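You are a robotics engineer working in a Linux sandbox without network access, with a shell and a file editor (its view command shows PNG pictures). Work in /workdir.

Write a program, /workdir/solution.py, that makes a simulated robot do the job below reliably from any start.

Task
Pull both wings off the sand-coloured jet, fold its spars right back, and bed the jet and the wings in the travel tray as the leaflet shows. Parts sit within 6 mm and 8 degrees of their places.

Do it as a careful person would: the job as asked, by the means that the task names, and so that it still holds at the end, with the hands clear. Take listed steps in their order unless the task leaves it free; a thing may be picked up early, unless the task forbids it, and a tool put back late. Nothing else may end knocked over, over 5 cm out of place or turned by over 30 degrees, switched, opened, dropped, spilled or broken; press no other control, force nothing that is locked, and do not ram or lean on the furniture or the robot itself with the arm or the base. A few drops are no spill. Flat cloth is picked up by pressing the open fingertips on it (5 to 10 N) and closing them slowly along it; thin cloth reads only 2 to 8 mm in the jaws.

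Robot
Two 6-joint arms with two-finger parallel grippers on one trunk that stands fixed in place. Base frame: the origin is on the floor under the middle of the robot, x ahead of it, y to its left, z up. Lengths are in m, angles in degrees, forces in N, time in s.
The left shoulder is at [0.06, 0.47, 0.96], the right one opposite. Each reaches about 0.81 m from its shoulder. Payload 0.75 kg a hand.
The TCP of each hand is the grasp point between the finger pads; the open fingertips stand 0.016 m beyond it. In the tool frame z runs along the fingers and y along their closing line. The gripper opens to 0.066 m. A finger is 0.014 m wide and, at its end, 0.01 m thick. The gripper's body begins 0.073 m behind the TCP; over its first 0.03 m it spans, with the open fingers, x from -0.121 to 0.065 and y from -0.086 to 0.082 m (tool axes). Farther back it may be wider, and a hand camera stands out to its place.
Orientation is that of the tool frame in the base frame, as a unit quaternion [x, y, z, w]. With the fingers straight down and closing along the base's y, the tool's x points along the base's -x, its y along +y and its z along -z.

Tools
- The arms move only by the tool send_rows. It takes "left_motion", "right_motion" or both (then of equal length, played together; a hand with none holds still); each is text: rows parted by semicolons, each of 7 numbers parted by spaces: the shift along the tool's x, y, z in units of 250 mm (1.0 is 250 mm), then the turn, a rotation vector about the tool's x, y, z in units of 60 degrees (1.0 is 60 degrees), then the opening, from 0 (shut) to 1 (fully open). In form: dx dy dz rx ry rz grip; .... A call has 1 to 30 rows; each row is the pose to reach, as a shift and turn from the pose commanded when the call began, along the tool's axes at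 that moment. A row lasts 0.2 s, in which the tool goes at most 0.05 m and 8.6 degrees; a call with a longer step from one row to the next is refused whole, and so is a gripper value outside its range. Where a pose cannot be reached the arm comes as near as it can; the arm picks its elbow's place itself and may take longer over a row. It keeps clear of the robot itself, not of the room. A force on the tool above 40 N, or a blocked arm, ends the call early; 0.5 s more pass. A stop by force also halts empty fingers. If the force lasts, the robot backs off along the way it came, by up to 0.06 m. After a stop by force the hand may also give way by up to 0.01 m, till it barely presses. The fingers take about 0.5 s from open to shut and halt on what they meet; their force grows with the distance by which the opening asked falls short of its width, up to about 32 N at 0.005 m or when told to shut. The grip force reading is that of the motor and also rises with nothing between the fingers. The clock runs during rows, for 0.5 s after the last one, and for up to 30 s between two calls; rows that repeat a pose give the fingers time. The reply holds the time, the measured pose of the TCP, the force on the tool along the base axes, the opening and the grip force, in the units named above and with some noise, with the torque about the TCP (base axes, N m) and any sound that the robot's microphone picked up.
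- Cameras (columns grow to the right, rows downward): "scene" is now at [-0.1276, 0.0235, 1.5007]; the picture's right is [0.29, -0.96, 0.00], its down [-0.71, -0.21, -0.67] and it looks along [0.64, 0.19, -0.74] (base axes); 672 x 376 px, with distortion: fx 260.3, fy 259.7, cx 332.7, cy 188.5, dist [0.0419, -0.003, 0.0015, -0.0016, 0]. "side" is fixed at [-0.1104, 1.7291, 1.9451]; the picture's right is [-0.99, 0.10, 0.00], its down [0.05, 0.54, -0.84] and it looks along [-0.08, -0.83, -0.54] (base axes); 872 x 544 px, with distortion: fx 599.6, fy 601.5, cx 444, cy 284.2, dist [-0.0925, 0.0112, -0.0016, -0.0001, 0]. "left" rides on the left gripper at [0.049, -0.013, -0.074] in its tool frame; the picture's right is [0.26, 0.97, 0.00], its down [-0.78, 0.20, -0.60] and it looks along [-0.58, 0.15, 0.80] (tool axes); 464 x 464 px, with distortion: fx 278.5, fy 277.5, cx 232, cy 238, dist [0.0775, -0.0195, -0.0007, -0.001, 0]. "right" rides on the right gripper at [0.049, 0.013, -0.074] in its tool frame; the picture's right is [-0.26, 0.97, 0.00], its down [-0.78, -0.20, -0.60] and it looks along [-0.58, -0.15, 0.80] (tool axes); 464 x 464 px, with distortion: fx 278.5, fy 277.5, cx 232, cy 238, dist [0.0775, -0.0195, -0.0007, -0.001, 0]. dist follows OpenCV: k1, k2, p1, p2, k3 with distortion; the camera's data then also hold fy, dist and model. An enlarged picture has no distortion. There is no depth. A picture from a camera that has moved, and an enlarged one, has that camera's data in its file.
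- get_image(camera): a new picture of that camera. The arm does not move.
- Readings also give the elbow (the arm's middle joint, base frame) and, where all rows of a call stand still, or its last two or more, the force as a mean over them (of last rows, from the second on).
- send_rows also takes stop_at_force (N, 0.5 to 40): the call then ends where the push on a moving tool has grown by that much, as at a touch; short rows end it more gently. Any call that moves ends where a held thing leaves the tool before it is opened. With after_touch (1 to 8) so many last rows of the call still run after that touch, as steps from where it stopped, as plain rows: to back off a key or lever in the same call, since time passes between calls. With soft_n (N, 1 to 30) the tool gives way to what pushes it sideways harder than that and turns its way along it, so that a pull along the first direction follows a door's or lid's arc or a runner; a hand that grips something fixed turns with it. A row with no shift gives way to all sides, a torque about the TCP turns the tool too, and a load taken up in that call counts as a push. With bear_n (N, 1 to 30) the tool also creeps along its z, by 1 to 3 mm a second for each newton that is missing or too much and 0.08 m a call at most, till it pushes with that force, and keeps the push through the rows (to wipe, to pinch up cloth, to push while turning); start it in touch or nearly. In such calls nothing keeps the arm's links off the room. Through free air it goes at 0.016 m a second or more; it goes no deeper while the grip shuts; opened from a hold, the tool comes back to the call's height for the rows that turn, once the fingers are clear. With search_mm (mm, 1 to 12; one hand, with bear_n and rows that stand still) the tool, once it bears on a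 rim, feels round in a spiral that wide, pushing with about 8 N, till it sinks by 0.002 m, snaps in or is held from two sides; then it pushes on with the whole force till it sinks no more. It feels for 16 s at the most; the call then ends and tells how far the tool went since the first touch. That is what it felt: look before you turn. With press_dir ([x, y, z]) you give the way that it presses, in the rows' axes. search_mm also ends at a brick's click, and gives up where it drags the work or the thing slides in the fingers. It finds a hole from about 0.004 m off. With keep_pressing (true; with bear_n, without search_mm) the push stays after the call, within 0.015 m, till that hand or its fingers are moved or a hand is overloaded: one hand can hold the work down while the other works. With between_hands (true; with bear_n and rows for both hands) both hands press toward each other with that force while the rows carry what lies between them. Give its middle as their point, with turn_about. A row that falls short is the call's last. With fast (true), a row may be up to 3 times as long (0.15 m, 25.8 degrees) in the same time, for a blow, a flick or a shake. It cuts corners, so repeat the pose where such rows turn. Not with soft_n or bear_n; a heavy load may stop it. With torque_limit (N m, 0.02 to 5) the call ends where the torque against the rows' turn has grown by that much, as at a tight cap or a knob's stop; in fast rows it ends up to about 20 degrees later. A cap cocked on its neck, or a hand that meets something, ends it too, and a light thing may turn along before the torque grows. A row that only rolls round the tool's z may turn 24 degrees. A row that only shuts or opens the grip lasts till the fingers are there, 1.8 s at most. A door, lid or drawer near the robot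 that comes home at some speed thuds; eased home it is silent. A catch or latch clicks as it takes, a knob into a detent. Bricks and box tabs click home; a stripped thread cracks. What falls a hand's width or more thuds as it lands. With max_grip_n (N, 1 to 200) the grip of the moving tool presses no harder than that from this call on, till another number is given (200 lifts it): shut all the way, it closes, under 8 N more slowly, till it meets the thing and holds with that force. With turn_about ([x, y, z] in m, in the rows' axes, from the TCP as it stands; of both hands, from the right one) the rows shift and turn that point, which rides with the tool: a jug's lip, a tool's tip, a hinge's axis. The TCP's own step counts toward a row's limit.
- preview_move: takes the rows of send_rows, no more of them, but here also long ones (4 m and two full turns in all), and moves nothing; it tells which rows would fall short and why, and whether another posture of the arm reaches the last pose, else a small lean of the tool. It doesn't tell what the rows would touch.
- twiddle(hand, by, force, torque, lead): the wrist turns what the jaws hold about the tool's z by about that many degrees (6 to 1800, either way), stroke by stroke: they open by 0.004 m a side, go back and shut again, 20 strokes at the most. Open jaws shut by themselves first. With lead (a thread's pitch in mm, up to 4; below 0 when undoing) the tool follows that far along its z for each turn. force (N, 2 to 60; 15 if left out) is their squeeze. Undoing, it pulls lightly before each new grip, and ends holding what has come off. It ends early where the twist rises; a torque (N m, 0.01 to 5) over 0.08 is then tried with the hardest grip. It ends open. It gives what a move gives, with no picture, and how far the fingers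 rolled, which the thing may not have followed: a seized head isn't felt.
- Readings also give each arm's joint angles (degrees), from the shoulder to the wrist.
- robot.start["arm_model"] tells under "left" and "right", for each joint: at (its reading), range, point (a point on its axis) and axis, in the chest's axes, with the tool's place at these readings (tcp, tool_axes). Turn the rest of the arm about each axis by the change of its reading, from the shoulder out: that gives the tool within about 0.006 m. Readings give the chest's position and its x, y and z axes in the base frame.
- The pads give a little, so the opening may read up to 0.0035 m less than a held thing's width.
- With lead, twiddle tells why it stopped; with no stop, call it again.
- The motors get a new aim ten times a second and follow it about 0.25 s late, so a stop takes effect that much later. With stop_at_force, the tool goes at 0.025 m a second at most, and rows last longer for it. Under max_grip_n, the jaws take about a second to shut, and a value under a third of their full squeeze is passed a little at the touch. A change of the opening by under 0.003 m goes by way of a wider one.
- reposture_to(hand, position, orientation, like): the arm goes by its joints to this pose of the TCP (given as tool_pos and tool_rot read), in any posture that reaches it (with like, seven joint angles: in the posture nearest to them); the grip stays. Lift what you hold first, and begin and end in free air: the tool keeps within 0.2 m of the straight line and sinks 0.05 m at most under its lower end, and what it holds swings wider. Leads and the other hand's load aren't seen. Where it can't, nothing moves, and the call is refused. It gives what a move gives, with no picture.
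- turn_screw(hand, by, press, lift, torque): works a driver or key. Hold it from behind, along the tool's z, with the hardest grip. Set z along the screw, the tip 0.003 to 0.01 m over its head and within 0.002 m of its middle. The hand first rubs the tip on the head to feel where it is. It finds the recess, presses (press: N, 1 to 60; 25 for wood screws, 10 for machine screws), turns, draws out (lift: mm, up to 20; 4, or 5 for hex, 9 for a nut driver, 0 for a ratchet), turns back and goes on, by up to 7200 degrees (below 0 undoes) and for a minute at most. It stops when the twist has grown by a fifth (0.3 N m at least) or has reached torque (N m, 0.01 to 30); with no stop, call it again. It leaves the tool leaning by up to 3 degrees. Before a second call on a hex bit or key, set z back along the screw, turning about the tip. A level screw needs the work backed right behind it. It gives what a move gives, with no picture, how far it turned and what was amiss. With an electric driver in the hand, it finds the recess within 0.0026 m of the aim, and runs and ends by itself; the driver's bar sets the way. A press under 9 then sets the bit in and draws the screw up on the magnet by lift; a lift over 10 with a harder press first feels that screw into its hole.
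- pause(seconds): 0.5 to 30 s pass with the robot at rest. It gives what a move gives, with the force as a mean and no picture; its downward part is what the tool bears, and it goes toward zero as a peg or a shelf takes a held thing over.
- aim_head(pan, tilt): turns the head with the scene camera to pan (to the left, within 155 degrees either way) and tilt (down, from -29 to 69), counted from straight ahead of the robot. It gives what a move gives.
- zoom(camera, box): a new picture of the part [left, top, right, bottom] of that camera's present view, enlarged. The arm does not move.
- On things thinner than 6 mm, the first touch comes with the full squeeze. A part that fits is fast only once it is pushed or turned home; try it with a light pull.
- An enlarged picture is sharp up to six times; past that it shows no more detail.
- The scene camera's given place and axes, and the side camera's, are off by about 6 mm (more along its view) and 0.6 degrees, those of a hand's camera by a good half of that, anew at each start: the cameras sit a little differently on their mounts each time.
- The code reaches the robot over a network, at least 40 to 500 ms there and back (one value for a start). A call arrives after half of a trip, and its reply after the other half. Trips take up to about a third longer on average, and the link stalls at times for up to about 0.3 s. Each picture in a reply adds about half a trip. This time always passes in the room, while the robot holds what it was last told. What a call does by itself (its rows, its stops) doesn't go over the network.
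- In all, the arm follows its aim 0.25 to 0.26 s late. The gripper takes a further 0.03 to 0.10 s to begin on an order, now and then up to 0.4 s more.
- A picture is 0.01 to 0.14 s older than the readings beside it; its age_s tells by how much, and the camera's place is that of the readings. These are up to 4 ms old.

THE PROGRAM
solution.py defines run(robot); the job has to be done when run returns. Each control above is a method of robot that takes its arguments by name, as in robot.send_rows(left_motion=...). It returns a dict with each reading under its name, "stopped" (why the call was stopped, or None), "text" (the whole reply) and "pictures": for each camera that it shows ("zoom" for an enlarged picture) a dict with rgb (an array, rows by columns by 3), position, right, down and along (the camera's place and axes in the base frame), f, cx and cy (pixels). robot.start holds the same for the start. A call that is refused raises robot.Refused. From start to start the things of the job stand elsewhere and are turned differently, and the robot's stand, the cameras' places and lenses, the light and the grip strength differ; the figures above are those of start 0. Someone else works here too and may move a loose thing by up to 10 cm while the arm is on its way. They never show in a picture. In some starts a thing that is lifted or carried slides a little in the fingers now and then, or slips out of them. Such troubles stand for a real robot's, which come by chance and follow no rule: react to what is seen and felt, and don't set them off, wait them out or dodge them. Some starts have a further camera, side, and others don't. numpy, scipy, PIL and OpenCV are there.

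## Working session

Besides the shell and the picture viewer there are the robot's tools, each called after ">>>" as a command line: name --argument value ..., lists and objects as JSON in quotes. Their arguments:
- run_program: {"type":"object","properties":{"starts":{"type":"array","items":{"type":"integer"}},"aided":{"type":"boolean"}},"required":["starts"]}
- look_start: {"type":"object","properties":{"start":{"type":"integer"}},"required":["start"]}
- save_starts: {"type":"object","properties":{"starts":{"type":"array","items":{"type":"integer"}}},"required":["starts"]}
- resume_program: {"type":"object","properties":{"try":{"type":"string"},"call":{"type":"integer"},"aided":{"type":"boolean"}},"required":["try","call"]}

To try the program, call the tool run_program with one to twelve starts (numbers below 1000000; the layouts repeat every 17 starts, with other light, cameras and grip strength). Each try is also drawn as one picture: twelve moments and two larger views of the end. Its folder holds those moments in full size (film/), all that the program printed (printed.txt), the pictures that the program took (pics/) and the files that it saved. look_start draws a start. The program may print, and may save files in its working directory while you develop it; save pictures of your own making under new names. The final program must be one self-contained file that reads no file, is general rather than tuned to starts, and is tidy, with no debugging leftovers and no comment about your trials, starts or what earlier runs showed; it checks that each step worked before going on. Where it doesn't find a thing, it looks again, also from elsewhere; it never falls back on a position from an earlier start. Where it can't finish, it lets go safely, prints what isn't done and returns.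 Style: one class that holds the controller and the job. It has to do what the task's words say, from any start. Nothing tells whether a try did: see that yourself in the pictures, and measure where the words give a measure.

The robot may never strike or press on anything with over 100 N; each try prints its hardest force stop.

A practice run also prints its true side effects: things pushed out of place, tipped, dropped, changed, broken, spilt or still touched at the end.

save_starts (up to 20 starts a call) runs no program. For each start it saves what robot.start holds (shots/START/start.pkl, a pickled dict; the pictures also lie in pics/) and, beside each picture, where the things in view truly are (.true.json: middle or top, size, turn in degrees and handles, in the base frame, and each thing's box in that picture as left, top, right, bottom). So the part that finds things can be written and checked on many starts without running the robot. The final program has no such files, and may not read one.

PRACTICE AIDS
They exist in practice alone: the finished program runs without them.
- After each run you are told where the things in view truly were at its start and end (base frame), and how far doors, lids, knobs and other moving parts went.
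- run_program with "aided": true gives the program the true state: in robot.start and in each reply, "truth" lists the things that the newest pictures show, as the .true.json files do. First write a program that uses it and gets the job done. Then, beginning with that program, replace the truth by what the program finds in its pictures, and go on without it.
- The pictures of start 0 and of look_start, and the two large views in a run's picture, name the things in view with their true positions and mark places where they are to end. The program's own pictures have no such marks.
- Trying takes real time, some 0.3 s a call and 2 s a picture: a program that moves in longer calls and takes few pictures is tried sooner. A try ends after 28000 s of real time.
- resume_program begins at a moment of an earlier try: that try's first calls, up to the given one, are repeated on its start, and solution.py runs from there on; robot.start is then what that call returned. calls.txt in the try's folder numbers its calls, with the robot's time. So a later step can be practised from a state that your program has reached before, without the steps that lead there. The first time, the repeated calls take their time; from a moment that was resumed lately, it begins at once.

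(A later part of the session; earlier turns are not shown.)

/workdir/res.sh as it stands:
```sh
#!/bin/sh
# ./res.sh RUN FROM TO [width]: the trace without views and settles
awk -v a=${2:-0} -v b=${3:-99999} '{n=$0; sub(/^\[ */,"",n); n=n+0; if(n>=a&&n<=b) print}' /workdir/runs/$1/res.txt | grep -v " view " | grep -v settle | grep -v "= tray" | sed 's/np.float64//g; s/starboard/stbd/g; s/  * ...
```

```bash
cd /workdir/dev; python3 t76.py | grep -v ^052 | cut -c1-420; cd ..; ./res.sh 052_start170 190 252 170
```

```text
045_32 BRING_JET J[63 263]d[-125  -3] W d[-176 -37] z46 h26 | WORK_LOOS J[-62 260]d[-5 7] W d[-12 -18] z3 h163 !not where it should be
045_34 BRING_JET J[46 230]d[-89 31] W d[-112  9] z45 h11 | WORK_LOOS J[-43 261]d[-29 16] W d[-27 21] z46 h16 !not where it should be | PRY J[-72 277]d[13 9] W d[11 7] z47 h22
047_49 BRING_JET J[43 265]d[-117  84] W d[-122  78] z46 h25 | PRY J[-74 349]d[1 5] W d[9 50] z47 h80 | TAKE_OFF J[-73 354]d[-49 -49] W d[-48 -55] z3 h98 !sed the starboard wing
047_51 BRING_JET J[46 230]d[-86 27] W d[-109  6] z45 h11 | PRY J[-40 257]d[-13 14] W d[-7 27] z47 h21
047_66 BRING_JET J[31 279]d[12 45] W d[20 57] z46 h26 !not where it should be | BRING_JET J[43 324]d[-107  19] W d[-179 -41] z46 h25 | PRY J[-64 343]d[-6 4] W d[22 41] z47 h76 | TAKE_OFF J[-70 347]d[-24  3] W d[-59 -43] z7 h65 !sed the starboard wing
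047_68 BRING_JET J[46 230]d[-85 31] W d[-108  10] z45 h11 | PRY J[-39 261]d[0 0] W d[1 3] z45 h13 !m halted: out of reach | WORK_LOOS J[-39 261]d[75 -41] W d[65 -45] z45 h17 !s now the measured one | PRY J[36 220]d[2 1] W d[1 2] z46 h18 !m halted: out of reach | BRING_JET J[38 221]d[-32 22] W d[-29 25] z45 h20 !s now the measured one | TAKE_OFF J[6 243]d[-10 -12] W d[3 -1] z45 h17 !rboard wing sits tight | TAKE_OFF J
047_83 WORK_LOOS J[44 266]d[-3 6] W d[-6 2] z46 h23 | BRING_JET J[41 272]d[-105  63] W d[-124  46] z46 h23 | PRY J[-64 335]d[-9 9] W d[9 45] z46 h67 | TAKE_OFF J[-73 344]d[-44 -8] W d[-56 -39] z53 h27 !sed the starboard wing | TAKE_OFF J[-117 336]d[0 35] W d[-32 -26] z3 h25 !sed the starboard wing
047_85 BRING_JET J[46 230]d[-86 26] W d[-111  3] z45 h11 | PRY J[-40 256]d[1 2] W d[2 5] z45 h14 !m halted: out of reach | WORK_LOOS J[-39 258]d[-25 19] W d[-25 23] z46 h19 !ped out of the fingers | TAKE_OFF J[-64 277]d[3 0] W d[0 0] z46 h20 !rboard wing sits tight | TAKE_OFF J[-61 277]d[1 0] W d[2 1] z46 h20 !rboard wing sits tight | PRY J[-60 277]d[2 1] W d[1 1] z45 h19 !m halted: out of reach | WORK_LOOS J[-58 278
048_100 BRING_JET J[43 271]d[-122  47] W d[-112  59] z46 h26 | PRY J[-79 318]d[-10  6] W d[-6 49] z46 h74 | TAKE_OFF J[-89 324]d[-30 -27] W d[-29 -65] z3 h66 !sed the starboard wing
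048_102 BRING_JET J[46 230]d[-86 31] W d[-108  9] z45 h11 | PRY J[-40 261]d[-10  9] W d[-7 24] z46 h26 | TAKE_OFF J[-50 270]d[17 -21] W d[39 9] z46 h22 !s now the measured one | TAKE_OFF J[-33 249]d[13 -8] W d[40 19] z3 h11 !sed the starboard wing
048_119 BRING_JET J[46 230]d[-86 30] W d[-109  9] z45 h11 | PRY J[-40 260]d[-9 9] W d[-4 24] z46 h26 | TAKE_OFF J[-49 269]d[1 -19] W d[11 -10] z47 h22 !sed the starboard wing | TAKE_OFF J[-32 283]d[-6 11] W d[-3 10] z6 h17 !not where it should be
048_49 BRING_JET J[46 267]d[-105  73] W d[-124  55] z46 h27 | PRY J[-59 340]d[-1 3] W d[11 45] z47 h80 | TAKE_OFF J[-60 343]d[-24 -16] W d[-40 -26] z3 h95 !sed the starboard wing
051_134 BRING_JET J[41 269]d[-103  70] W d[-122  54] z46 h26 | PRY J[-62 339]d[1 1] W d[1 1] z46 h26 !m halted: out of reach | PRY J[-61 340]d[-2 5] W d[15 52] z46 h78 | TAKE_OFF J[-63 345]d[-292 -120] W d[-152 -57] z-747 h85 !s now the measured one
051_136 BRING_JET J[46 230]d[-86 31] W d[-109  10] z45 h11 | PRY J[-40 261]d[2 3] W d[3 16] z46 h28 | TAKE_OFF J[-38 264]d[-16 -11] W d[-1 2] z46 h23 !rboard wing sits tight | PRY J[-54 253]d[-24 21] W d[-8 45] z3 h57
[194 674s] = jet [-37.1 263.7 -0.1] h-28.9 t0.2 | err [-0.9 0.7 -0.1] dh0.1 tt0
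[194 674s] = stbd wing [26.2 192.1 46.6] h-6.6 t4.2 | err [0.2 0.1 0.6] dh0.4 tt4 level0 sc0.66 w4.19
[194 674s] = port wing [-107.9 167.7 2.6] h-7.1 t0.1 | err [3.1 0.7 -0.4] dh-0.1 tt0 level1 sc0.59 w0.46
[194 674s] = spars {-1: (0.5), 1: (1.0)} [0.0, 1.0] ['the port spar is not folded', 'the stbd spar is not folded', 'the jet is not in its bed', 'the port wing is not in i
[194 674s] WORK_LOOSE stbd wing
[194 674s] plan stbd wing left (1, -8, 25, 1) -> [126.9 158.9 46.6] h-7 t4 2.0s
[194 674s] HOLD_JET right (0, 1, 55, -1) stbd wing
[194 674s] PICK right jet (0, 1, 55, -1)
[197 717s] follow 0.77 n99 step[-0.2 -0.2 0.9 0.1 -0.1 0. ] jet [-37.4 263.5 0.8] h-28.9 t0.2 | err [-1.3 0.4 0.8] dh0.1 tt0
[200 721s] follow 0.69 n59 step[-0.5 -0.5 0. 0.1 -0.2 0.1] jet [-37.9 263. 0.8] h-28.9 t0.2 | err [-2. -0.2 0.8] dh0.1 tt0
[207 734s] jaws 0.0 -> 2.0 gf 29.3 tool [-82.4 120.2 58.9] F[1.5 1.2 -0.4]
[209 734s] follow 0.91 n265 step[0. 1.5 0. 0.7 -0.2 0.2] jet [-37.9 264.5 0.8] h-28.6 t0.9 | err [-1.1 -0.3 -0.2] dh0.4 tt1
[209 734s] PICK left stbd wing (1, -8, 25, 1)
[211 738s] follow 0.84 n78 step[0.3 -0.1 -0.7 -1.4 0.5 -1.4] stbd wing [25.8 192.4 46.3] h-7.7 t3.6 | err [0.8 1.4 0.3] dh0.3 tt5
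[213 741s] follow 0.86 n80 step[9.4 -2.6 -4.8 -2.3 1.4 -0.8] stbd wing [35.2 189.8 41.5] h-8.5 t1.9 | err [10.2 -1.2 -4.5] dh-0.5 tt5
[219 757s] jaws 0.0 -> 42.3 gf 16.7 tool [20.1 184.6 53.4] F[-0.3 -0.6 -0.4]
[220 757s] follow 0.83 n69 step[0.6 2.8 1.5 0.9 -1.4 3.6] stbd wing [35.8 192.6 43. ] h-4.9 t2.2 | err [10.8 -1.4 -3. ] dh-0.9 tt5
[226 769s] follow 0.90 n216 step[88.8 -55.3 -0.1 -0.4 1.3 -8.6] jet [50.9 209.2 0.7] h-37.3 t1.0 | err [-1.3 -0.3 -0.3] dh-0.3 tt1
[227 769s] follow 0.71 n68 step[76.9 -67.5 0.5 0.2 1.4 -9.7] stbd wing [112.7 125. 43.5] h-14.6 t2.6 | err [10.7 -5. -1.5] dh-0.6 tt5
[228 771s] HALT right ['stopped in row 6 (right hand): the arm was blocked; the commanded pose is now the measured one'] [0.7 0.7 0.3]
[228 771s] !! Trouble the right arm halted: stopped in row 6 (right hand): the arm was blocked; the commanded pose is now the measured one
[228 771s] RECOVER
[229 774s] RELEASE left
[230 776s] jaws 48.6 -> 48.3 gf 0.0 tool [97.1 115.4 55.1] F[2. -2.6 0.3]
[233 782s] RELEASE right
[234 783s] jaws 22.1 -> 22.1 gf 0.0 tool [-14.8 71.1 64.6] F[1.1 2.3 -2.8]
[236 788s] SURVEY .
[250 840s] = jet [51.5 204.6 -0.3] h-37.4 t0.1 | err [-0.4 -0.4 -0.3] dh-0.4 tt0
[250 840s] = port wing [-110.9 167.5 2.9] h-7.1 t0.1 | err [0.1 0.5 -0.1] dh-0.1 tt0 level1 sc0.89 w3.20
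[250 840s] = stbd wing [100.9 124.8 46.9] h-16.4 t4.2 | err [0.9 -0.2 0.9] dh0.6 tt4 level0 sc0.63 w2.81
[250 840s] = spars {-1: (0.0), 1: (2.5)} [0.0, 2.5] ['the port spar is not folded', 'the stbd spar is not folded', 'the jet is not in its bed', 'the port wing is not in i
[250 840s] PRY stbd wing
[250 840s] HOLD_JET right (0, -1, 45, 1) stbd wing
```

```bash
cd /workdir && cat src/70_plan.py
```

```text
    # ------------------------------------------------------------ planning

    def strain(self, arm, poses):
        """What it costs an arm to take these poses: more near its limits, endless beyond them."""
        joints = self.joints_for(arm, poses)
        room = np.minimum(joints - JOINT_LOW, JOINT_HIGH - joints)
        return np.where(room > 0, 1.5 * np.clip(1 - room / 25, 0, 1) ** 2, np.inf).sum(-1)

    def effort(self, arm, poses):
        """What it costs an arm to take these poses, to lift from them and to draw back from them."""
        return (self.strain(arm, poses) + self.strain(arm, shift(z=35) @ poses) / 2
                + self.strain(arm, poses @ shift(z=-50)) / 10)

    def overhang(self, arm, poses):
        """What it costs an arm to bear the jet's weight far out from its shoulder."""
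        reach = np.linalg.norm(poses[:, :2, 3] - (self.base @ arm.shoulder)[:2, 3], axis=1)
        return np.clip((reach - 640) / 20, 0, None) ** 2

    def obstacles(self, *without):
        """Points on the things."""
        return np.vstack([skin_of(*screen) for screen in self.screens(*without)])

    def crowding(self, arm, poses, opening, obstacles):
        """What it costs a hand to pass these poses: more near things, endless where it touches."""
        solids, points = hand_solids(arm.side, round(opening)), hand_points(arm.side, round(opening))
        body, room = np.vstack([each.corners for each in solids[2:]]), np.inf
        for pose in poses:
            x, _, z = place(arm.shoulder @ forward(self.joints_for(arm, pose)), points).T
            near = obstacles[np.abs(obstacles - pose[:3, 3]).max(1) < 220]
            room = min(room, clearance(pose, solids[:2], near), clearance(pose, solids[2:], near) - 3,
                       place(pose, body)[:, 2].min() - 10, np.maximum(x - STAND_FRONT, z - STAND_TOP).min(),
                       self.leeway(place(pose, points)).min() - 5)
            if room < 0.5:
                return np.inf
        return max(0.0, 7 - room) / 3

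    def leeway(self, points):
        """How far points stay from the leaflet, the wall and the robot's stand."""
        x, _, z = np.moveaxis(place(inverse(self.base), points), -1, 0)
        return np.min([depth(LEAFLET_SPACE, points), points[..., 1] - WALL,
                       np.maximum(x - STAND_FRONT, z - STAND_TOP)], axis=0)

    def tip_height(self, pose, opening):
        tips = fingertips(pose, opening)
        return (tips[:, 2] - self.ground(tips)).min()

    def free_spots(self, thing):
        """The poses on the mat at which a thing can be set down clear of the others."""
        if thing is self.jet:
            poses, probes = spots_on_mat(WHEELS, 0), corners_of(thing)
            scale, margin = (1, 1, 1), 14
        else:
            feet = place(handed(thing.side), [(-35, -30, 0), (-25, 35, 0), (20, -30, 0), (20, 15, 0)])
            poses = spots_on_mat(feet, WING_ON_MAT)
            probes = place(handed(thing.side), [*WING_FACE[::12], *[(x, y, 0) for x, y in WING]])
            scale, margin = (1, 1, 0.7), 18
        others = np.vstack([self.obstacles(thing, *self.wings_on_jet() * (thing is self.jet)),
                            skin_of(self.tray.pose, TRAY_SPACE)])
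        tree = cKDTree(np.unique(np.round(others * scale / 4), axis=0) * 4)
        probes = spread_over(poses, probes)
        free = np.isinf(tree.query(probes * scale, distance_upper_bound=margin)[0])
        return poses[(free & (self.leeway(probes) > margin)).all(1)]

    def stops(self, thing):
        """The free spots that lie between the arms."""
        spots = self.free_spots(thing)
        x, y, _ = place(inverse(self.base), spots[:, :3, 3]).T
        return spots[np.hypot(x - 60, np.abs(y) + 470) < (820 if thing is self.jet else 690)]

    def grips_for(self, thing):
        if thing is self.jet:
            return fin_grips()
        if any(arm.load is thing for arm in self.arms):
            return wing_grips(thing.side, 1, WING_ON_MAT, STATIONS)
        height, ground = thing.pose[2, 3], self.ground(thing.pose[:3, 3])
        grips = wing_grips(thing.side, np.sign(thing.pose[2, 2]), max(WING_ON_MAT, height - ground),
                           STATIONS + (36, 50) * bool(height > TRAY_RIM))
        narrow = [changed(grip, opening=grip.width + 8, cost=grip.cost + 2) for grip in grips]
        return grips + narrow * bool(ground > 0)

    def plan(self, thing, goals, wishes=0.0, stops=(), grips=None, arms=None, avoid=NOWHERE):
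        """The first leg, as (arm, grip, pose), of the cheapest way to bring a thing to one of some
        goals, each with its cost. On the way it may be set down at stops and taken up anew."""
        held = [(arm, changed(arm.grip, pose=inverse(arm.hold))) for arm in self.arms if arm.load is thing]
        options = held + list(product(arms or self.arms, grips or self.grips_for(thing)))
        poses = np.array([thing.pose, *goals, *stops])
        final = np.r_[np.inf, wishes + np.zeros(len(goals)), np.full(len(stops), np.inf)]
        cost = np.array([self.effort(arm, poses @ grip.pose)
                         + self.overhang(arm, poses @ grip.pose) * (thing is self.jet)
                         + grip.cost / 2 + self.failures[arm.name, grip.key] for arm, grip in options])
        cost[[self.tip_height(thing.pose @ grip.pose, grip.opening) < -5 for _, grip in options], 0] = np.inf
        if held:
            cost[:, 0] = np.r_[0, np.full(len(options) - 1, np.inf)]
        obstacles, unchecked = np.vstack([self.obstacles(thing), avoid]), np.ones(cost.shape, bool)
        unchecked[0, 0] = not held
        for _ in range(MOST_CHAINS):
            chain = cheapest_chain(cost, final)
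            if not chain:
                break
            cost += 0.003 * unchecked
            fresh = [link for link in chain if unchecked[link]]
            for option, spot in fresh:
                arm, grip = options[option]
                opening = grip.width + 7 if spot == chain[-1][1] else grip.opening
                extra = self.crowding(arm, way_in(poses[spot] @ grip.pose), opening, obstacles)
                alike = (np.abs(poses[:, :3] - poses[spot, :3]) < (0.5, 0.5, 0.5, 50)).all((1, 2))
                cost[option, 1:] += 0.3 * (min(extra, 1) * alike * unchecked[option])[1:] * (spot > 0)
                cost[option, spot] += extra
                unchecked[option, spot] = False
            if fresh:
                continue
            for (option, start), (_, end) in zip(chain[::2], chain[1::2]):
                arm, grip = options[option]
                if thing is self.jet and not self.jet_path(arm, grip.pose, *poses[[start, end]]):
                    cost[option, [start, end]] += (0.1, np.inf) if start == 0 else (np.inf, 0.3)
                    break
            else:
                return *options[chain[0][0]], poses[chain[1][1]]
        raise NoWay(f"no way was found to move the {thing.name}")

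    def jet_path(self, arm, grip, start, goal):
        """Poses that take the jet low and level from above its start to above its goal, or None."""
        low = all(self.ground(place(pose, WHEELS)).max() <= 0 for pose in (start, goal))
        start, goal = (shift(z=(22 if low else 48) - pose[2, 3]) @ levelled(pose) for pose in (start, goal))
        short = (heading(goal) - heading(start) + 180) % 360 - 180
        touching = [wing for wing in self.wings.values()
                    if clearance(self.jet.pose, self.jet.solids, skin_of(wing.pose, wing.solids)) < 5]
        obstacles = self.obstacles(self.jet, *touching)
        for swing, back in product((short, short - np.copysign(360, short)), (0, WRIST)):
            pivot = shift(*place(grip, (0, 0, -back)))
            step = np.r_[gap(start @ pivot, goal @ pivot)[:3], 0, 0, swing]
            count = int(max(np.linalg.norm(step[:3]) / 30, abs(swing) / 6)) + 1
            path = np.array([nudge(start @ pivot, step * k / count) @ inverse(pivot) for k in range(count + 1)])
            if (abs(swing) < 200 and np.isfinite(self.strain(arm, path @ grip)).all()
                    and np.abs(np.diff(self.joints_for(arm, path @ grip), axis=0)).max() < 25
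                    and self.leeway(spread_over(path, corners_of(self.jet))).min() > 10
                    and all(clearance(pose, self.jet.solids, obstacles) > 5 for pose in path[1::2])
                    and np.isfinite(self.crowding(arm, path[1::2] @ grip, 2, obstacles))):
                return list(path)
        return None

    def wings_on_jet(self):
        """The wings that the jet bears, the highest first."""
        def borne(wing):
            skin = skin_of(wing.pose, wing.solids)
            skin = skin[skin[:, 2] > self.jet.pose[2, 3] + 28]
            return len(skin) and clearance(self.jet.pose, self.jet.solids, skin - 3 * UP) < 4

        return sorted(filter(borne, self.wings.values()), key=lambda wing: -wing.pose[2, 3])

    def aloft(self, wing):
        corners = place(wing.pose, corners_of(wing))
        return (corners[:, 2] - self.ground(corners)).min() > 8

    def on_spar(self, wing):
        spars = self.jet.solids[len(JET_SOLIDS):]
        return clearance(self.jet.pose, spars, skin_of(wing.pose, wing.solids)) < -0.5

    def jammed(self, wing):
        return self.on_spar(wing) and not wing.level

    def ways_off(self, wing):
        """The poses to which a wing can be drawn off the jet, and how much it rubs on the way.
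        From a spar it comes off along its span."""
        jet, skin = self.jet, skin_of(wing.pose, wing.solids)[::3]
        ways = [UP] + [slanted(bearing, angle) for bearing in range(0, 360, 20) for angle in (50, 87)]
        if self.on_spar(wing):
            ways = [unit((wing.pose @ handed(wing.side) @ turn("z", -WING_SWEEP))[:3, 0] * (1, 1, 0))]
        rooms = np.array([[clearance(jet.pose, jet.solids, skin + way * step) for step in range(4, 140, 4)]
                          for way in ways])
        rubbing = np.clip(3 - rooms, 0, None).sum(1)
        best = [k for k in rubbing.argsort()[:10] if rubbing[k] < rubbing.min() + 8]
        return ([shift(*ways[k] * (4 * (rooms[k] < 5).sum() + 14)) @ wing.pose for k in best],
                rubbing[best] / 3)

    def other(self, arm):
        return self.left if arm is self.right else self.right

    def team_up(self, wing, task):
        """An arm and its grip on a fin, best the one by a wing, and the plan that the task makes for
        the other arm, which has to avoid the first one's hand and the room under its forearm."""
        jet, obstacles = self.jet, self.obstacles(self.jet)
        options = [(self.effort(arm, jet.pose @ grip.pose) + grip.cost / 2 + self.failures[arm.name, grip.key]
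                    + (grip.key[1] != wing.side), arm, grip) for arm, grip in product(self.arms, fin_grips())]
        for margin, (cost, holder, hold) in product((32, 15), sorted(options, key=lambda option: option[0])):
            tool = jet.pose @ hold.pose
            if np.isinf(cost) or np.isinf(self.crowding(holder, way_in(tool), hold.opening, obstacles)):
                continue
            forearm = np.linspace(place(tool, (0, 0, -WRIST)), (self.base @ holder.shoulder)[:3, 3], 40)
            hand = place(tool, hand_points(holder.side, round(hold.opening)))
            avoid = np.vstack([hand + step for step in margin / 10 * JOLTS[:, :3]]
                              + [forearm * (1, 1, part) for part in np.linspace(0, 1.2, 12)])
            with suppress(NoWay):
                return holder, hold, task(arms=[self.other(holder)], avoid=avoid)
        raise NoWay("the hands cannot both get at the jet")

    def ease(self, arm, thing, grips, spots):
        """For each of some spots of the jet, what it costs an arm to take the jet there by the
        easiest of some grips, or to take a wing on it and draw it off."""
        ends = [thing.pose] + ([] if thing is self.jet else self.ways_off(thing)[0][:1])
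        obstacles, least = self.obstacles(thing), np.full(len(spots), np.inf)
        for grip in grips:
            hand = hand_solids(arm.side, round(grip.opening))
            room = min(clearance(tool, hand, obstacles) for tool in way_in(thing.pose @ grip.pose))
            if room > 1.5:
                strain = sum(self.strain(arm, spots @ (inverse(self.jet.pose) @ end @ grip.pose)) for end in ends)
                least = np.minimum(least, strain + grip.cost / 2 + max(0, 7 - room) / 3)
        return least

    def finger_path(self, points, fronts, obstacles, arms=None, avoid=NOWHERE):
        """An arm, and the poses in which its shut fingers touch some points in turn: with their
        side, from the given fronts, or with their tips where the fronts are None."""
        finger, best = skin_of(np.eye(4), hand_solids(1, 0)[:2]), (np.inf, None, None)
        obstacles = np.vstack([obstacles, avoid])
        for arm, angle, spin in product(arms or self.arms, (0, 12, 24, 34, 42, 50), range(0, 360, 30)):
            upright = tool_at(np.zeros(3), -slanted(self.bearing(arm, points[0]), angle), slanted(spin, 90))
            skin = place(upright, finger)
            if fronts is None:
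                tips = points - skin[skin[:, 2].argmin()] * (0.5, 0.5, 1)
            else:
                side = skin[np.abs(skin[:, 2] - 7) < 3]
                tips = points - 7 * UP - (side @ fronts.T).min(0)[:, None] * fronts
            path = [shift(*tip) @ upright for tip in tips]
            cost = (angle / 30) ** 2 + self.strain(arm, np.array([*path, shift(z=40) @ path[0]])).max()
            if cost < best[0]:
                cost += self.crowding(arm, path[::2], 0, obstacles)
                best = min(best, (cost, arm, path), key=lambda choice: choice[0])
        if best[1] is None:
            raise NoWay("the fingers cannot get there")
        return best[1:]

    def bearing(self, arm, point):
        """The direction from a point to an arm's shoulder."""
        x, y, _ = (self.base @ arm.shoulder)[:3, 3] - point
        return np.degrees(np.arctan2(y, x))

    def meeting(self, giver, taker):
        """Where, low over the mat, a held wing can pass to the other hand, and that hand's grip."""
        def burden(arm, tools):
            lowest = spread_over(tools, hand_points(arm.side, 66)[:64])[..., 2].min(1)
            return (self.strain(arm, tools) + self.strain(arm, tools @ shift(z=-70))
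                    + np.where(lowest > 20, 0, np.inf))

        wing, obstacles, hold = giver.load, self.obstacles(giver.load), inverse(giver.hold)
        poses = np.array([shift(x, y, z) @ turn("z", swivel) @ turn("x", tilt + giver.side * 90) @ turn("z", spin)
                          for x, y, z, swivel, tilt, spin in
                          product((-80, -10), (70, 140), (90, 130, 180), (-25, 0, 25), (-25, 0, 25), range(0, 360, 30))])
        given = (burden(giver, poses @ hold) + poses[:, 2, 3] / 40
                 + np.abs(self.joints_for(giver, poses @ hold)[:, 5]) / 200)
        poses, given = poses[np.isfinite(given)], given[np.isfinite(given)]
        giving = skin_of(hold, hand_solids(giver.side, round(self.width(giver))))
        choices = []
        for grip in wing_grips(wing.side, 1, 5, STATIONS, (0, 10, 18, 25, 33)):
            room = clearance(grip.pose, hand_solids(taker.side, round(grip.opening)), giving)
            cost = (given + burden(taker, poses @ grip.pose) + grip.cost + max(0, 18 - room) / 4
                    + self.failures[taker.name, grip.key])
            choices += [(cost[k], poses[k], grip) for k in cost.argsort()[:20] if room > 6 and cost[k] < np.inf]
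        for _, pose, grip in sorted(choices, key=lambda choice: choice[0]):
            if clearance(pose, wing.solids, obstacles) > 15 and not any(
                    self.crowding(arm, [tool, tool @ shift(z=-70)], FULL_OPENING, obstacles)
                    for arm, tool in ((giver, pose @ hold), (taker, pose @ grip.pose))):
                return pose, grip
        raise NoWay(f"the {wing.name} cannot be handed over")
```

```bash
cd /workdir && cat src/30_grips.py src/40_robot.py
```

```text
# ---------------------------------------------------------------- grips and resting places

STATIONS, PITCHES = (-30, -20, -8, 5, 22), (-42, -30, -15, 0, 10, 18, 25, 33, 40, 47)
JET_AT_HAND, WING_AT_HAND = (-20, 250), (-60, 120)
LOOKOUTS = np.array([(0.0, 150, 0), (-20, -110, 0), (-60, 370, 0), (-130, 0, 0)])


def wing_grips(side, face, room, stations, pitches=PITCHES):
    """Grips across a wing's chord, coming at its top (face 1) or its underside, with some room
    beyond its edges. The fingertips are at a station along its span, and the hand is pitched to its
    root. As the wing tapers, it is the fingers' corners on the root's side that must pass its edges."""
    span, chord = (handed(side) @ turn("z", -WING_SWEEP))[:3, :2].T
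    grips = []
    for station, pitch, way, deep in product(stations, pitches, (-1, 1), {False, room > 12}):
        sine, cosine = np.sin(np.radians(pitch)), np.cos(np.radians(pitch))
        raised = 10 * max(0, -sine)
        bite = min(room, 4.5 + 4.5 * deep + raised)
        tips = place(handed(side), (station, -8.5 - 0.21 * station, face * (5 * abs(sine) - bite)))
        width = 41.7 - 0.33 * station
        if bite - raised > 1.5:
            grips.append(Record(key=(side, station, pitch, way), width=width, force=20.0,
                                pose=tool_at(tips, sine * span - face * cosine * UP, way * chord),
                                opening=min(FULL_OPENING, width + 18),
                                cost=(pitch / 40) ** 2 + ((station + 8) / 35) ** 2 + (not deep)))
    return grips


def changed(grip, **changes):
    return Record(**{**vars(grip), **changes})


def fin_grips():
    """Grips low on the jet's fins. They bear its weight best with the hand pitched to the tail."""
    grips = []
    for side, way, (pitch, y, z, cost) in product(SIDES, (-1, 1), (
            (-20, -158, -2, 4.5), (0, -148, -4, 3.8), (20, -138, -3, 3), (35, -132, -2, 2),
            (45, -131, -1, 0), (55, -133, 0, 0))):
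        fin = handed(side) @ FIN
        along = fin[:3, :3] @ -slanted(-90, pitch)
        grips.append(Record(key=(0, side, pitch, way), width=2.2, force=200.0, opening=26.0,
                            pose=tool_at(place(fin, (0, y, z)), along, way * side * fin[:3, 0]),
                            cost=cost + 0.5 * (way < 0)))
    return grips


def spots_on_mat(feet, height):
    """Level poses all over the mat at which some feet stand on it."""
    poses = np.array([shift(x, y, height) @ turn("z", angle) for x, y, angle in
                      product(range(-160, 141, 20), range(0, 401, 20), range(0, 360, 15))])
    return poses[(np.abs(spread_over(poses, feet)[..., :2]) < MAT - 8).all((1, 2))]


def spread_over(poses, points):
    """The points of a thing at each of many poses."""
    return np.asarray(points, float) @ poses[:, :3, :3].transpose(0, 2, 1) + poses[:, None, :3, 3]


def way_in(tool):
    return [tool @ shift(z=-back) for back in (0, 12, 30)]


def fingertips(pose, opening):
    return place(pose, rectangle((-5, 5), (-opening / 2 - 7, opening / 2 + 7), FINGERTIP))


def corners_of(thing):
    return np.vstack([each.corners for each in thing.solids])


def cheapest_chain(cost, final):
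    """The cheapest chain of (option, spot) pairs, picking and putting by turns, from spot 0 to a
    spot with a final cost. The cost of each option at each spot is given; each leg adds its own."""
    values = [final]
    for _ in range(3):
        onward = (cost + values[-1]).min(1, keepdims=True)
        values.append(np.minimum(final, (cost + onward).min(0) + 2.5))
    chain, spot = [], 0
    while np.isfinite(values[-1][spot]) and values.pop()[spot] < final[spot]:
        option = int((cost[:, spot] + (cost + values[-1]).min(1)).argmin())
        chain.append((option, spot))
        spot = int((cost[option] + values[-1]).argmin())
        chain.append((option, spot))
    return chain

class Trouble(Exception):
    """A step did not work out."""


class NoWay(Trouble):
    """A step cannot be done as things stand."""


class JetPacker:
    """Controls both arms and does the job."""

    def __init__(self, robot):
        self.robot = robot
        self.reply = robot.start
        self.base = np.eye(4)
        self.head = np.eye(4)
        self.gains = {}
        self.wide = None
        self.tray = None
        self.jet = None
        self.wings = {}
        self.spars = {side: 0.0 for side in SIDES}
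        self.tight, self.eased, self.searches = set(), set(), 0
        self.failures, self.folds, self.tries = Counter(), Counter(), Counter()
        self.left, self.right = self.arms = self.new_arm("left", 1), self.new_arm("right", -1)

    # ------------------------------------------------------------ where the arms are

    def new_arm(self, name, side):
        arm = Record(name=name, side=side, shoulder=shift(60, side * 470, 960), errors=ARM_GUESS.copy(),
                     doubt=np.diag(ARM_SPREAD ** 2.0), looked_from=None, load=None,
                     grip=None, hold=None, goal=None, opening=FULL_OPENING, parked=False,
                     trim=np.zeros((2, 6)))
        arm.aim = self.reading(arm)
        arm.mount = inverse(arm.aim) @ self.shoot(name).pose
        arm.camera = shift(*-ARM_GUESS[12:15]) @ arm.mount
        return arm

    def reading(self, arm):
        return frame(Rotation.from_quat(self.reply[arm.name + "_tool_rot"]).as_matrix(),
                     1000 * np.array(self.reply[arm.name + "_tool_pos"]))

    def width(self, arm):
        return 1000 * self.reply[arm.name + "_width"]

    def force(self, arm):
        return np.array(self.reply[arm.name + "_ft_force"])

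    def joints(self, arm):
        """The joint readings, refined by the tool's position, which is read more finely."""
        joints = np.delete(self.reply[arm.name + "_joint angles"], 2)
        joints[[0, 3, 5]] *= -arm.side
        spots = np.array([(arm.shoulder @ forward(joints + change))[:3, 3] for change in np.eye(7, 6, -1)])
        return joints + np.linalg.pinv((spots[1:] - spots[0]).T) @ (self.reading(arm)[:3, 3] - spots[0])

    def true_pose(self, arm, joints, errors=None):
        errors = arm.errors if errors is None else errors
        return (nudge(self.base @ arm.shoulder, errors[:6])
                @ forward(joints + errors[6:12] + errors[15:]) @ shift(*errors[12:15]))

    def tool(self, arm):
        return self.true_pose(arm, self.joints(arm))

    def joints_for(self, arm, pose):
        """The joint readings at which the tool truly has this pose."""
        foot = nudge(self.base @ arm.shoulder, arm.errors[:6])
        return (backward(inverse(foot) @ pose @ shift(*-arm.errors[12:15]))
                - arm.errors[6:12] - arm.errors[15:])

    def reaches(self, arm, pose):
        joints = self.joints_for(arm, pose)
        return bool((joints > JOINT_LOW).all() and (joints < JOINT_HIGH).all())

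    def learn(self, arm, slopes, step, noise):
        """A Kalman update of the arm's errors."""
        gain = arm.doubt @ slopes.T @ np.linalg.inv(slopes @ arm.doubt @ slopes.T + noise)
        arm.errors = arm.errors + gain @ step
        arm.doubt = arm.doubt - gain @ slopes @ arm.doubt
        arm.doubt = (arm.doubt + arm.doubt.T) / 2

    # ------------------------------------------------------------ moving

    def play(self, arm, aims, **options):
        """Send the arm through commanded poses. Tells why, if it did not get to the end."""
        steps = []
        for last, aim in zip([arm.aim] + aims, aims):
            count = int(max(apart(last, aim) / (49, 8.4))) + 1
            steps += [nudge(last, gap(last, aim) * (k + 1) / count) for k in range(count)]
        for first in range(0, len(steps), 30):
            rows = []
            for aim in steps[first:first + 30]:
                step = gap(np.eye(4), inverse(arm.aim) @ aim) / np.repeat([250, 60], 3)
                rows.append(" ".join(f"{value:.5f}" for value in (*step, arm.opening / FULL_OPENING)))
            self.reply = self.robot.send_rows(**{arm.name + "_motion": "; ".join(rows)}, **options)
            arm.aim = aim
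            halt = self.reply["stopped"] or ("out of reach" in self.reply["text"] and "out of reach")
            if halt:
                for each in self.arms if self.reply["stopped"] else [arm]:
                    each.aim, each.goal = self.reading(each), self.tool(each)
                    if f"({each.name} hand): the held thing left" in halt:
                        each.load = None
                return halt
        return None

    def move(self, arm, *poses, pace=25.0, **options):
        """Go along straight lines through poses; pace is the longest row. The command of a turning
        joint leads by its friction, and that of a resting joint only by its sag, or it would creep."""
        def command(joints, sense):
            lag = JOINT_LAG + arm.trim
            lag[:, 1] *= np.hypot(*(forward(joints) @ shift(z=-100))[:2, 3]) / 500
            return arm.shoulder @ forward(joints + lag.mean(0) + sense * (lag[1] - lag[0]) / 2)

        aims, last, before, sense = [], arm.goal, self.joints(arm), np.zeros(6)
        for goal in poses:
            count = int(max(apart(last, goal) / (pace, min(6.0, 0.3 * pace + 1)))) + 1
            for part in np.arange(1, count + 1) / count:
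                joints = self.joints_for(arm, nudge(last, part * gap(last, goal)))
                turning = np.abs(joints - before) > JOINT_CLOSE
                sense = np.where(turning, np.sign(joints - before), sense)
                before = np.where(turning, joints, before)
                aims.append(command(joints, sense))
            last = goal
        arm.goal = last
        halt = self.play(arm, aims + aims[-1:] * 3 + [command(joints, 0)], **options)
        if halt:
            raise Trouble(f"the {arm.name} arm halted: {halt}")
        return sense

    def settle(self, arm, pose, within=1.0, tries=6, pace=10.0):
        """Go to a pose and trim the command until the tool is there. Gives the distance left."""
        for _ in range(tries):
            sense = self.move(arm, pose, pace=pace)
            miss = self.joints_for(arm, pose) - self.joints(arm)
            arm.trim = np.clip(arm.trim + 0.7 * miss * [sense < 0, sense > 0], -1.5, 1.5)
            distance, angle = apart(self.tool(arm), pose)
            if distance < within and angle < 0.6 * within + 0.2:
                break
        return distance

    def set_jaws(self, arm, opening, **options):
        arm.opening = float(np.clip(opening, 0, FULL_OPENING))
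        if self.play(arm, [arm.aim] * 2, **options):
            self.play(arm, [arm.aim] * 2, **options)
        return self.width(arm)

    def wait(self, seconds):
        self.reply = self.robot.pause(seconds=seconds)

    def route(self, arm, goal, height):
        """Tool poses that lead up to a height, across with the joints turning evenly, and down."""
        first, last = (np.clip(self.joints_for(arm, shift(z=max(0.0, height - pose[2, 3])) @ pose),
                               JOINT_LOW, JOINT_HIGH) for pose in (self.tool(arm), goal))
        start, end = self.true_pose(arm, first), self.true_pose(arm, last)
        count = int(max(np.abs(last - first).max() / 5.5, apart(start, end)[0] / 35)) + 2
        poses = []
        for part in np.linspace(0, 1, count):
            pose = self.true_pose(arm, first + part * (last - first))
            pose[2, 3] = max(pose[2, 3], start[2, 3] + part * (end[2, 3] - start[2, 3]))
            poses.append(pose)
        return poses + [goal]

    def travel(self, arm, goal, height=150.0, pace=45.0):
        arm.trim, arm.goal, arm.parked = arm.trim / 2, self.tool(arm), False
        self.move(arm, *self.route(arm, goal, height), pace=pace)
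        if apart(self.tool(arm), goal)[0] > 14:
            raise Trouble(f"the {arm.name} arm did not get where it was sent")

    def park(self, arm):
        """Take the arm out of the other arm's and the scene camera's way."""
        if not arm.parked:
            for _ in range(2):
                with suppress(Trouble):
                    self.travel(arm, self.base @ parking(arm.side), height=200)
                    break
            self.reset(arm)

    def begin(self, arm):
        self.play(arm, [shift(z=max(0.0, 1040 - arm.aim[2, 3])) @ arm.aim])
        self.reset(arm)

    def reset(self, arm):
        """Go to the parking pose by an absolute move, after which the arm's command is known."""
        arm.aim, arm.parked, arm.grip = parking(arm.side), True, None
        self.reply = self.robot.reposture_to(
            hand=arm.name, position=list(arm.aim[:3, 3] / 1000),
            orientation=list(Rotation.from_matrix(arm.aim[:3, :3]).as_quat()))
        if self.reply["stopped"]:
            arm.aim = self.reading(arm)
```

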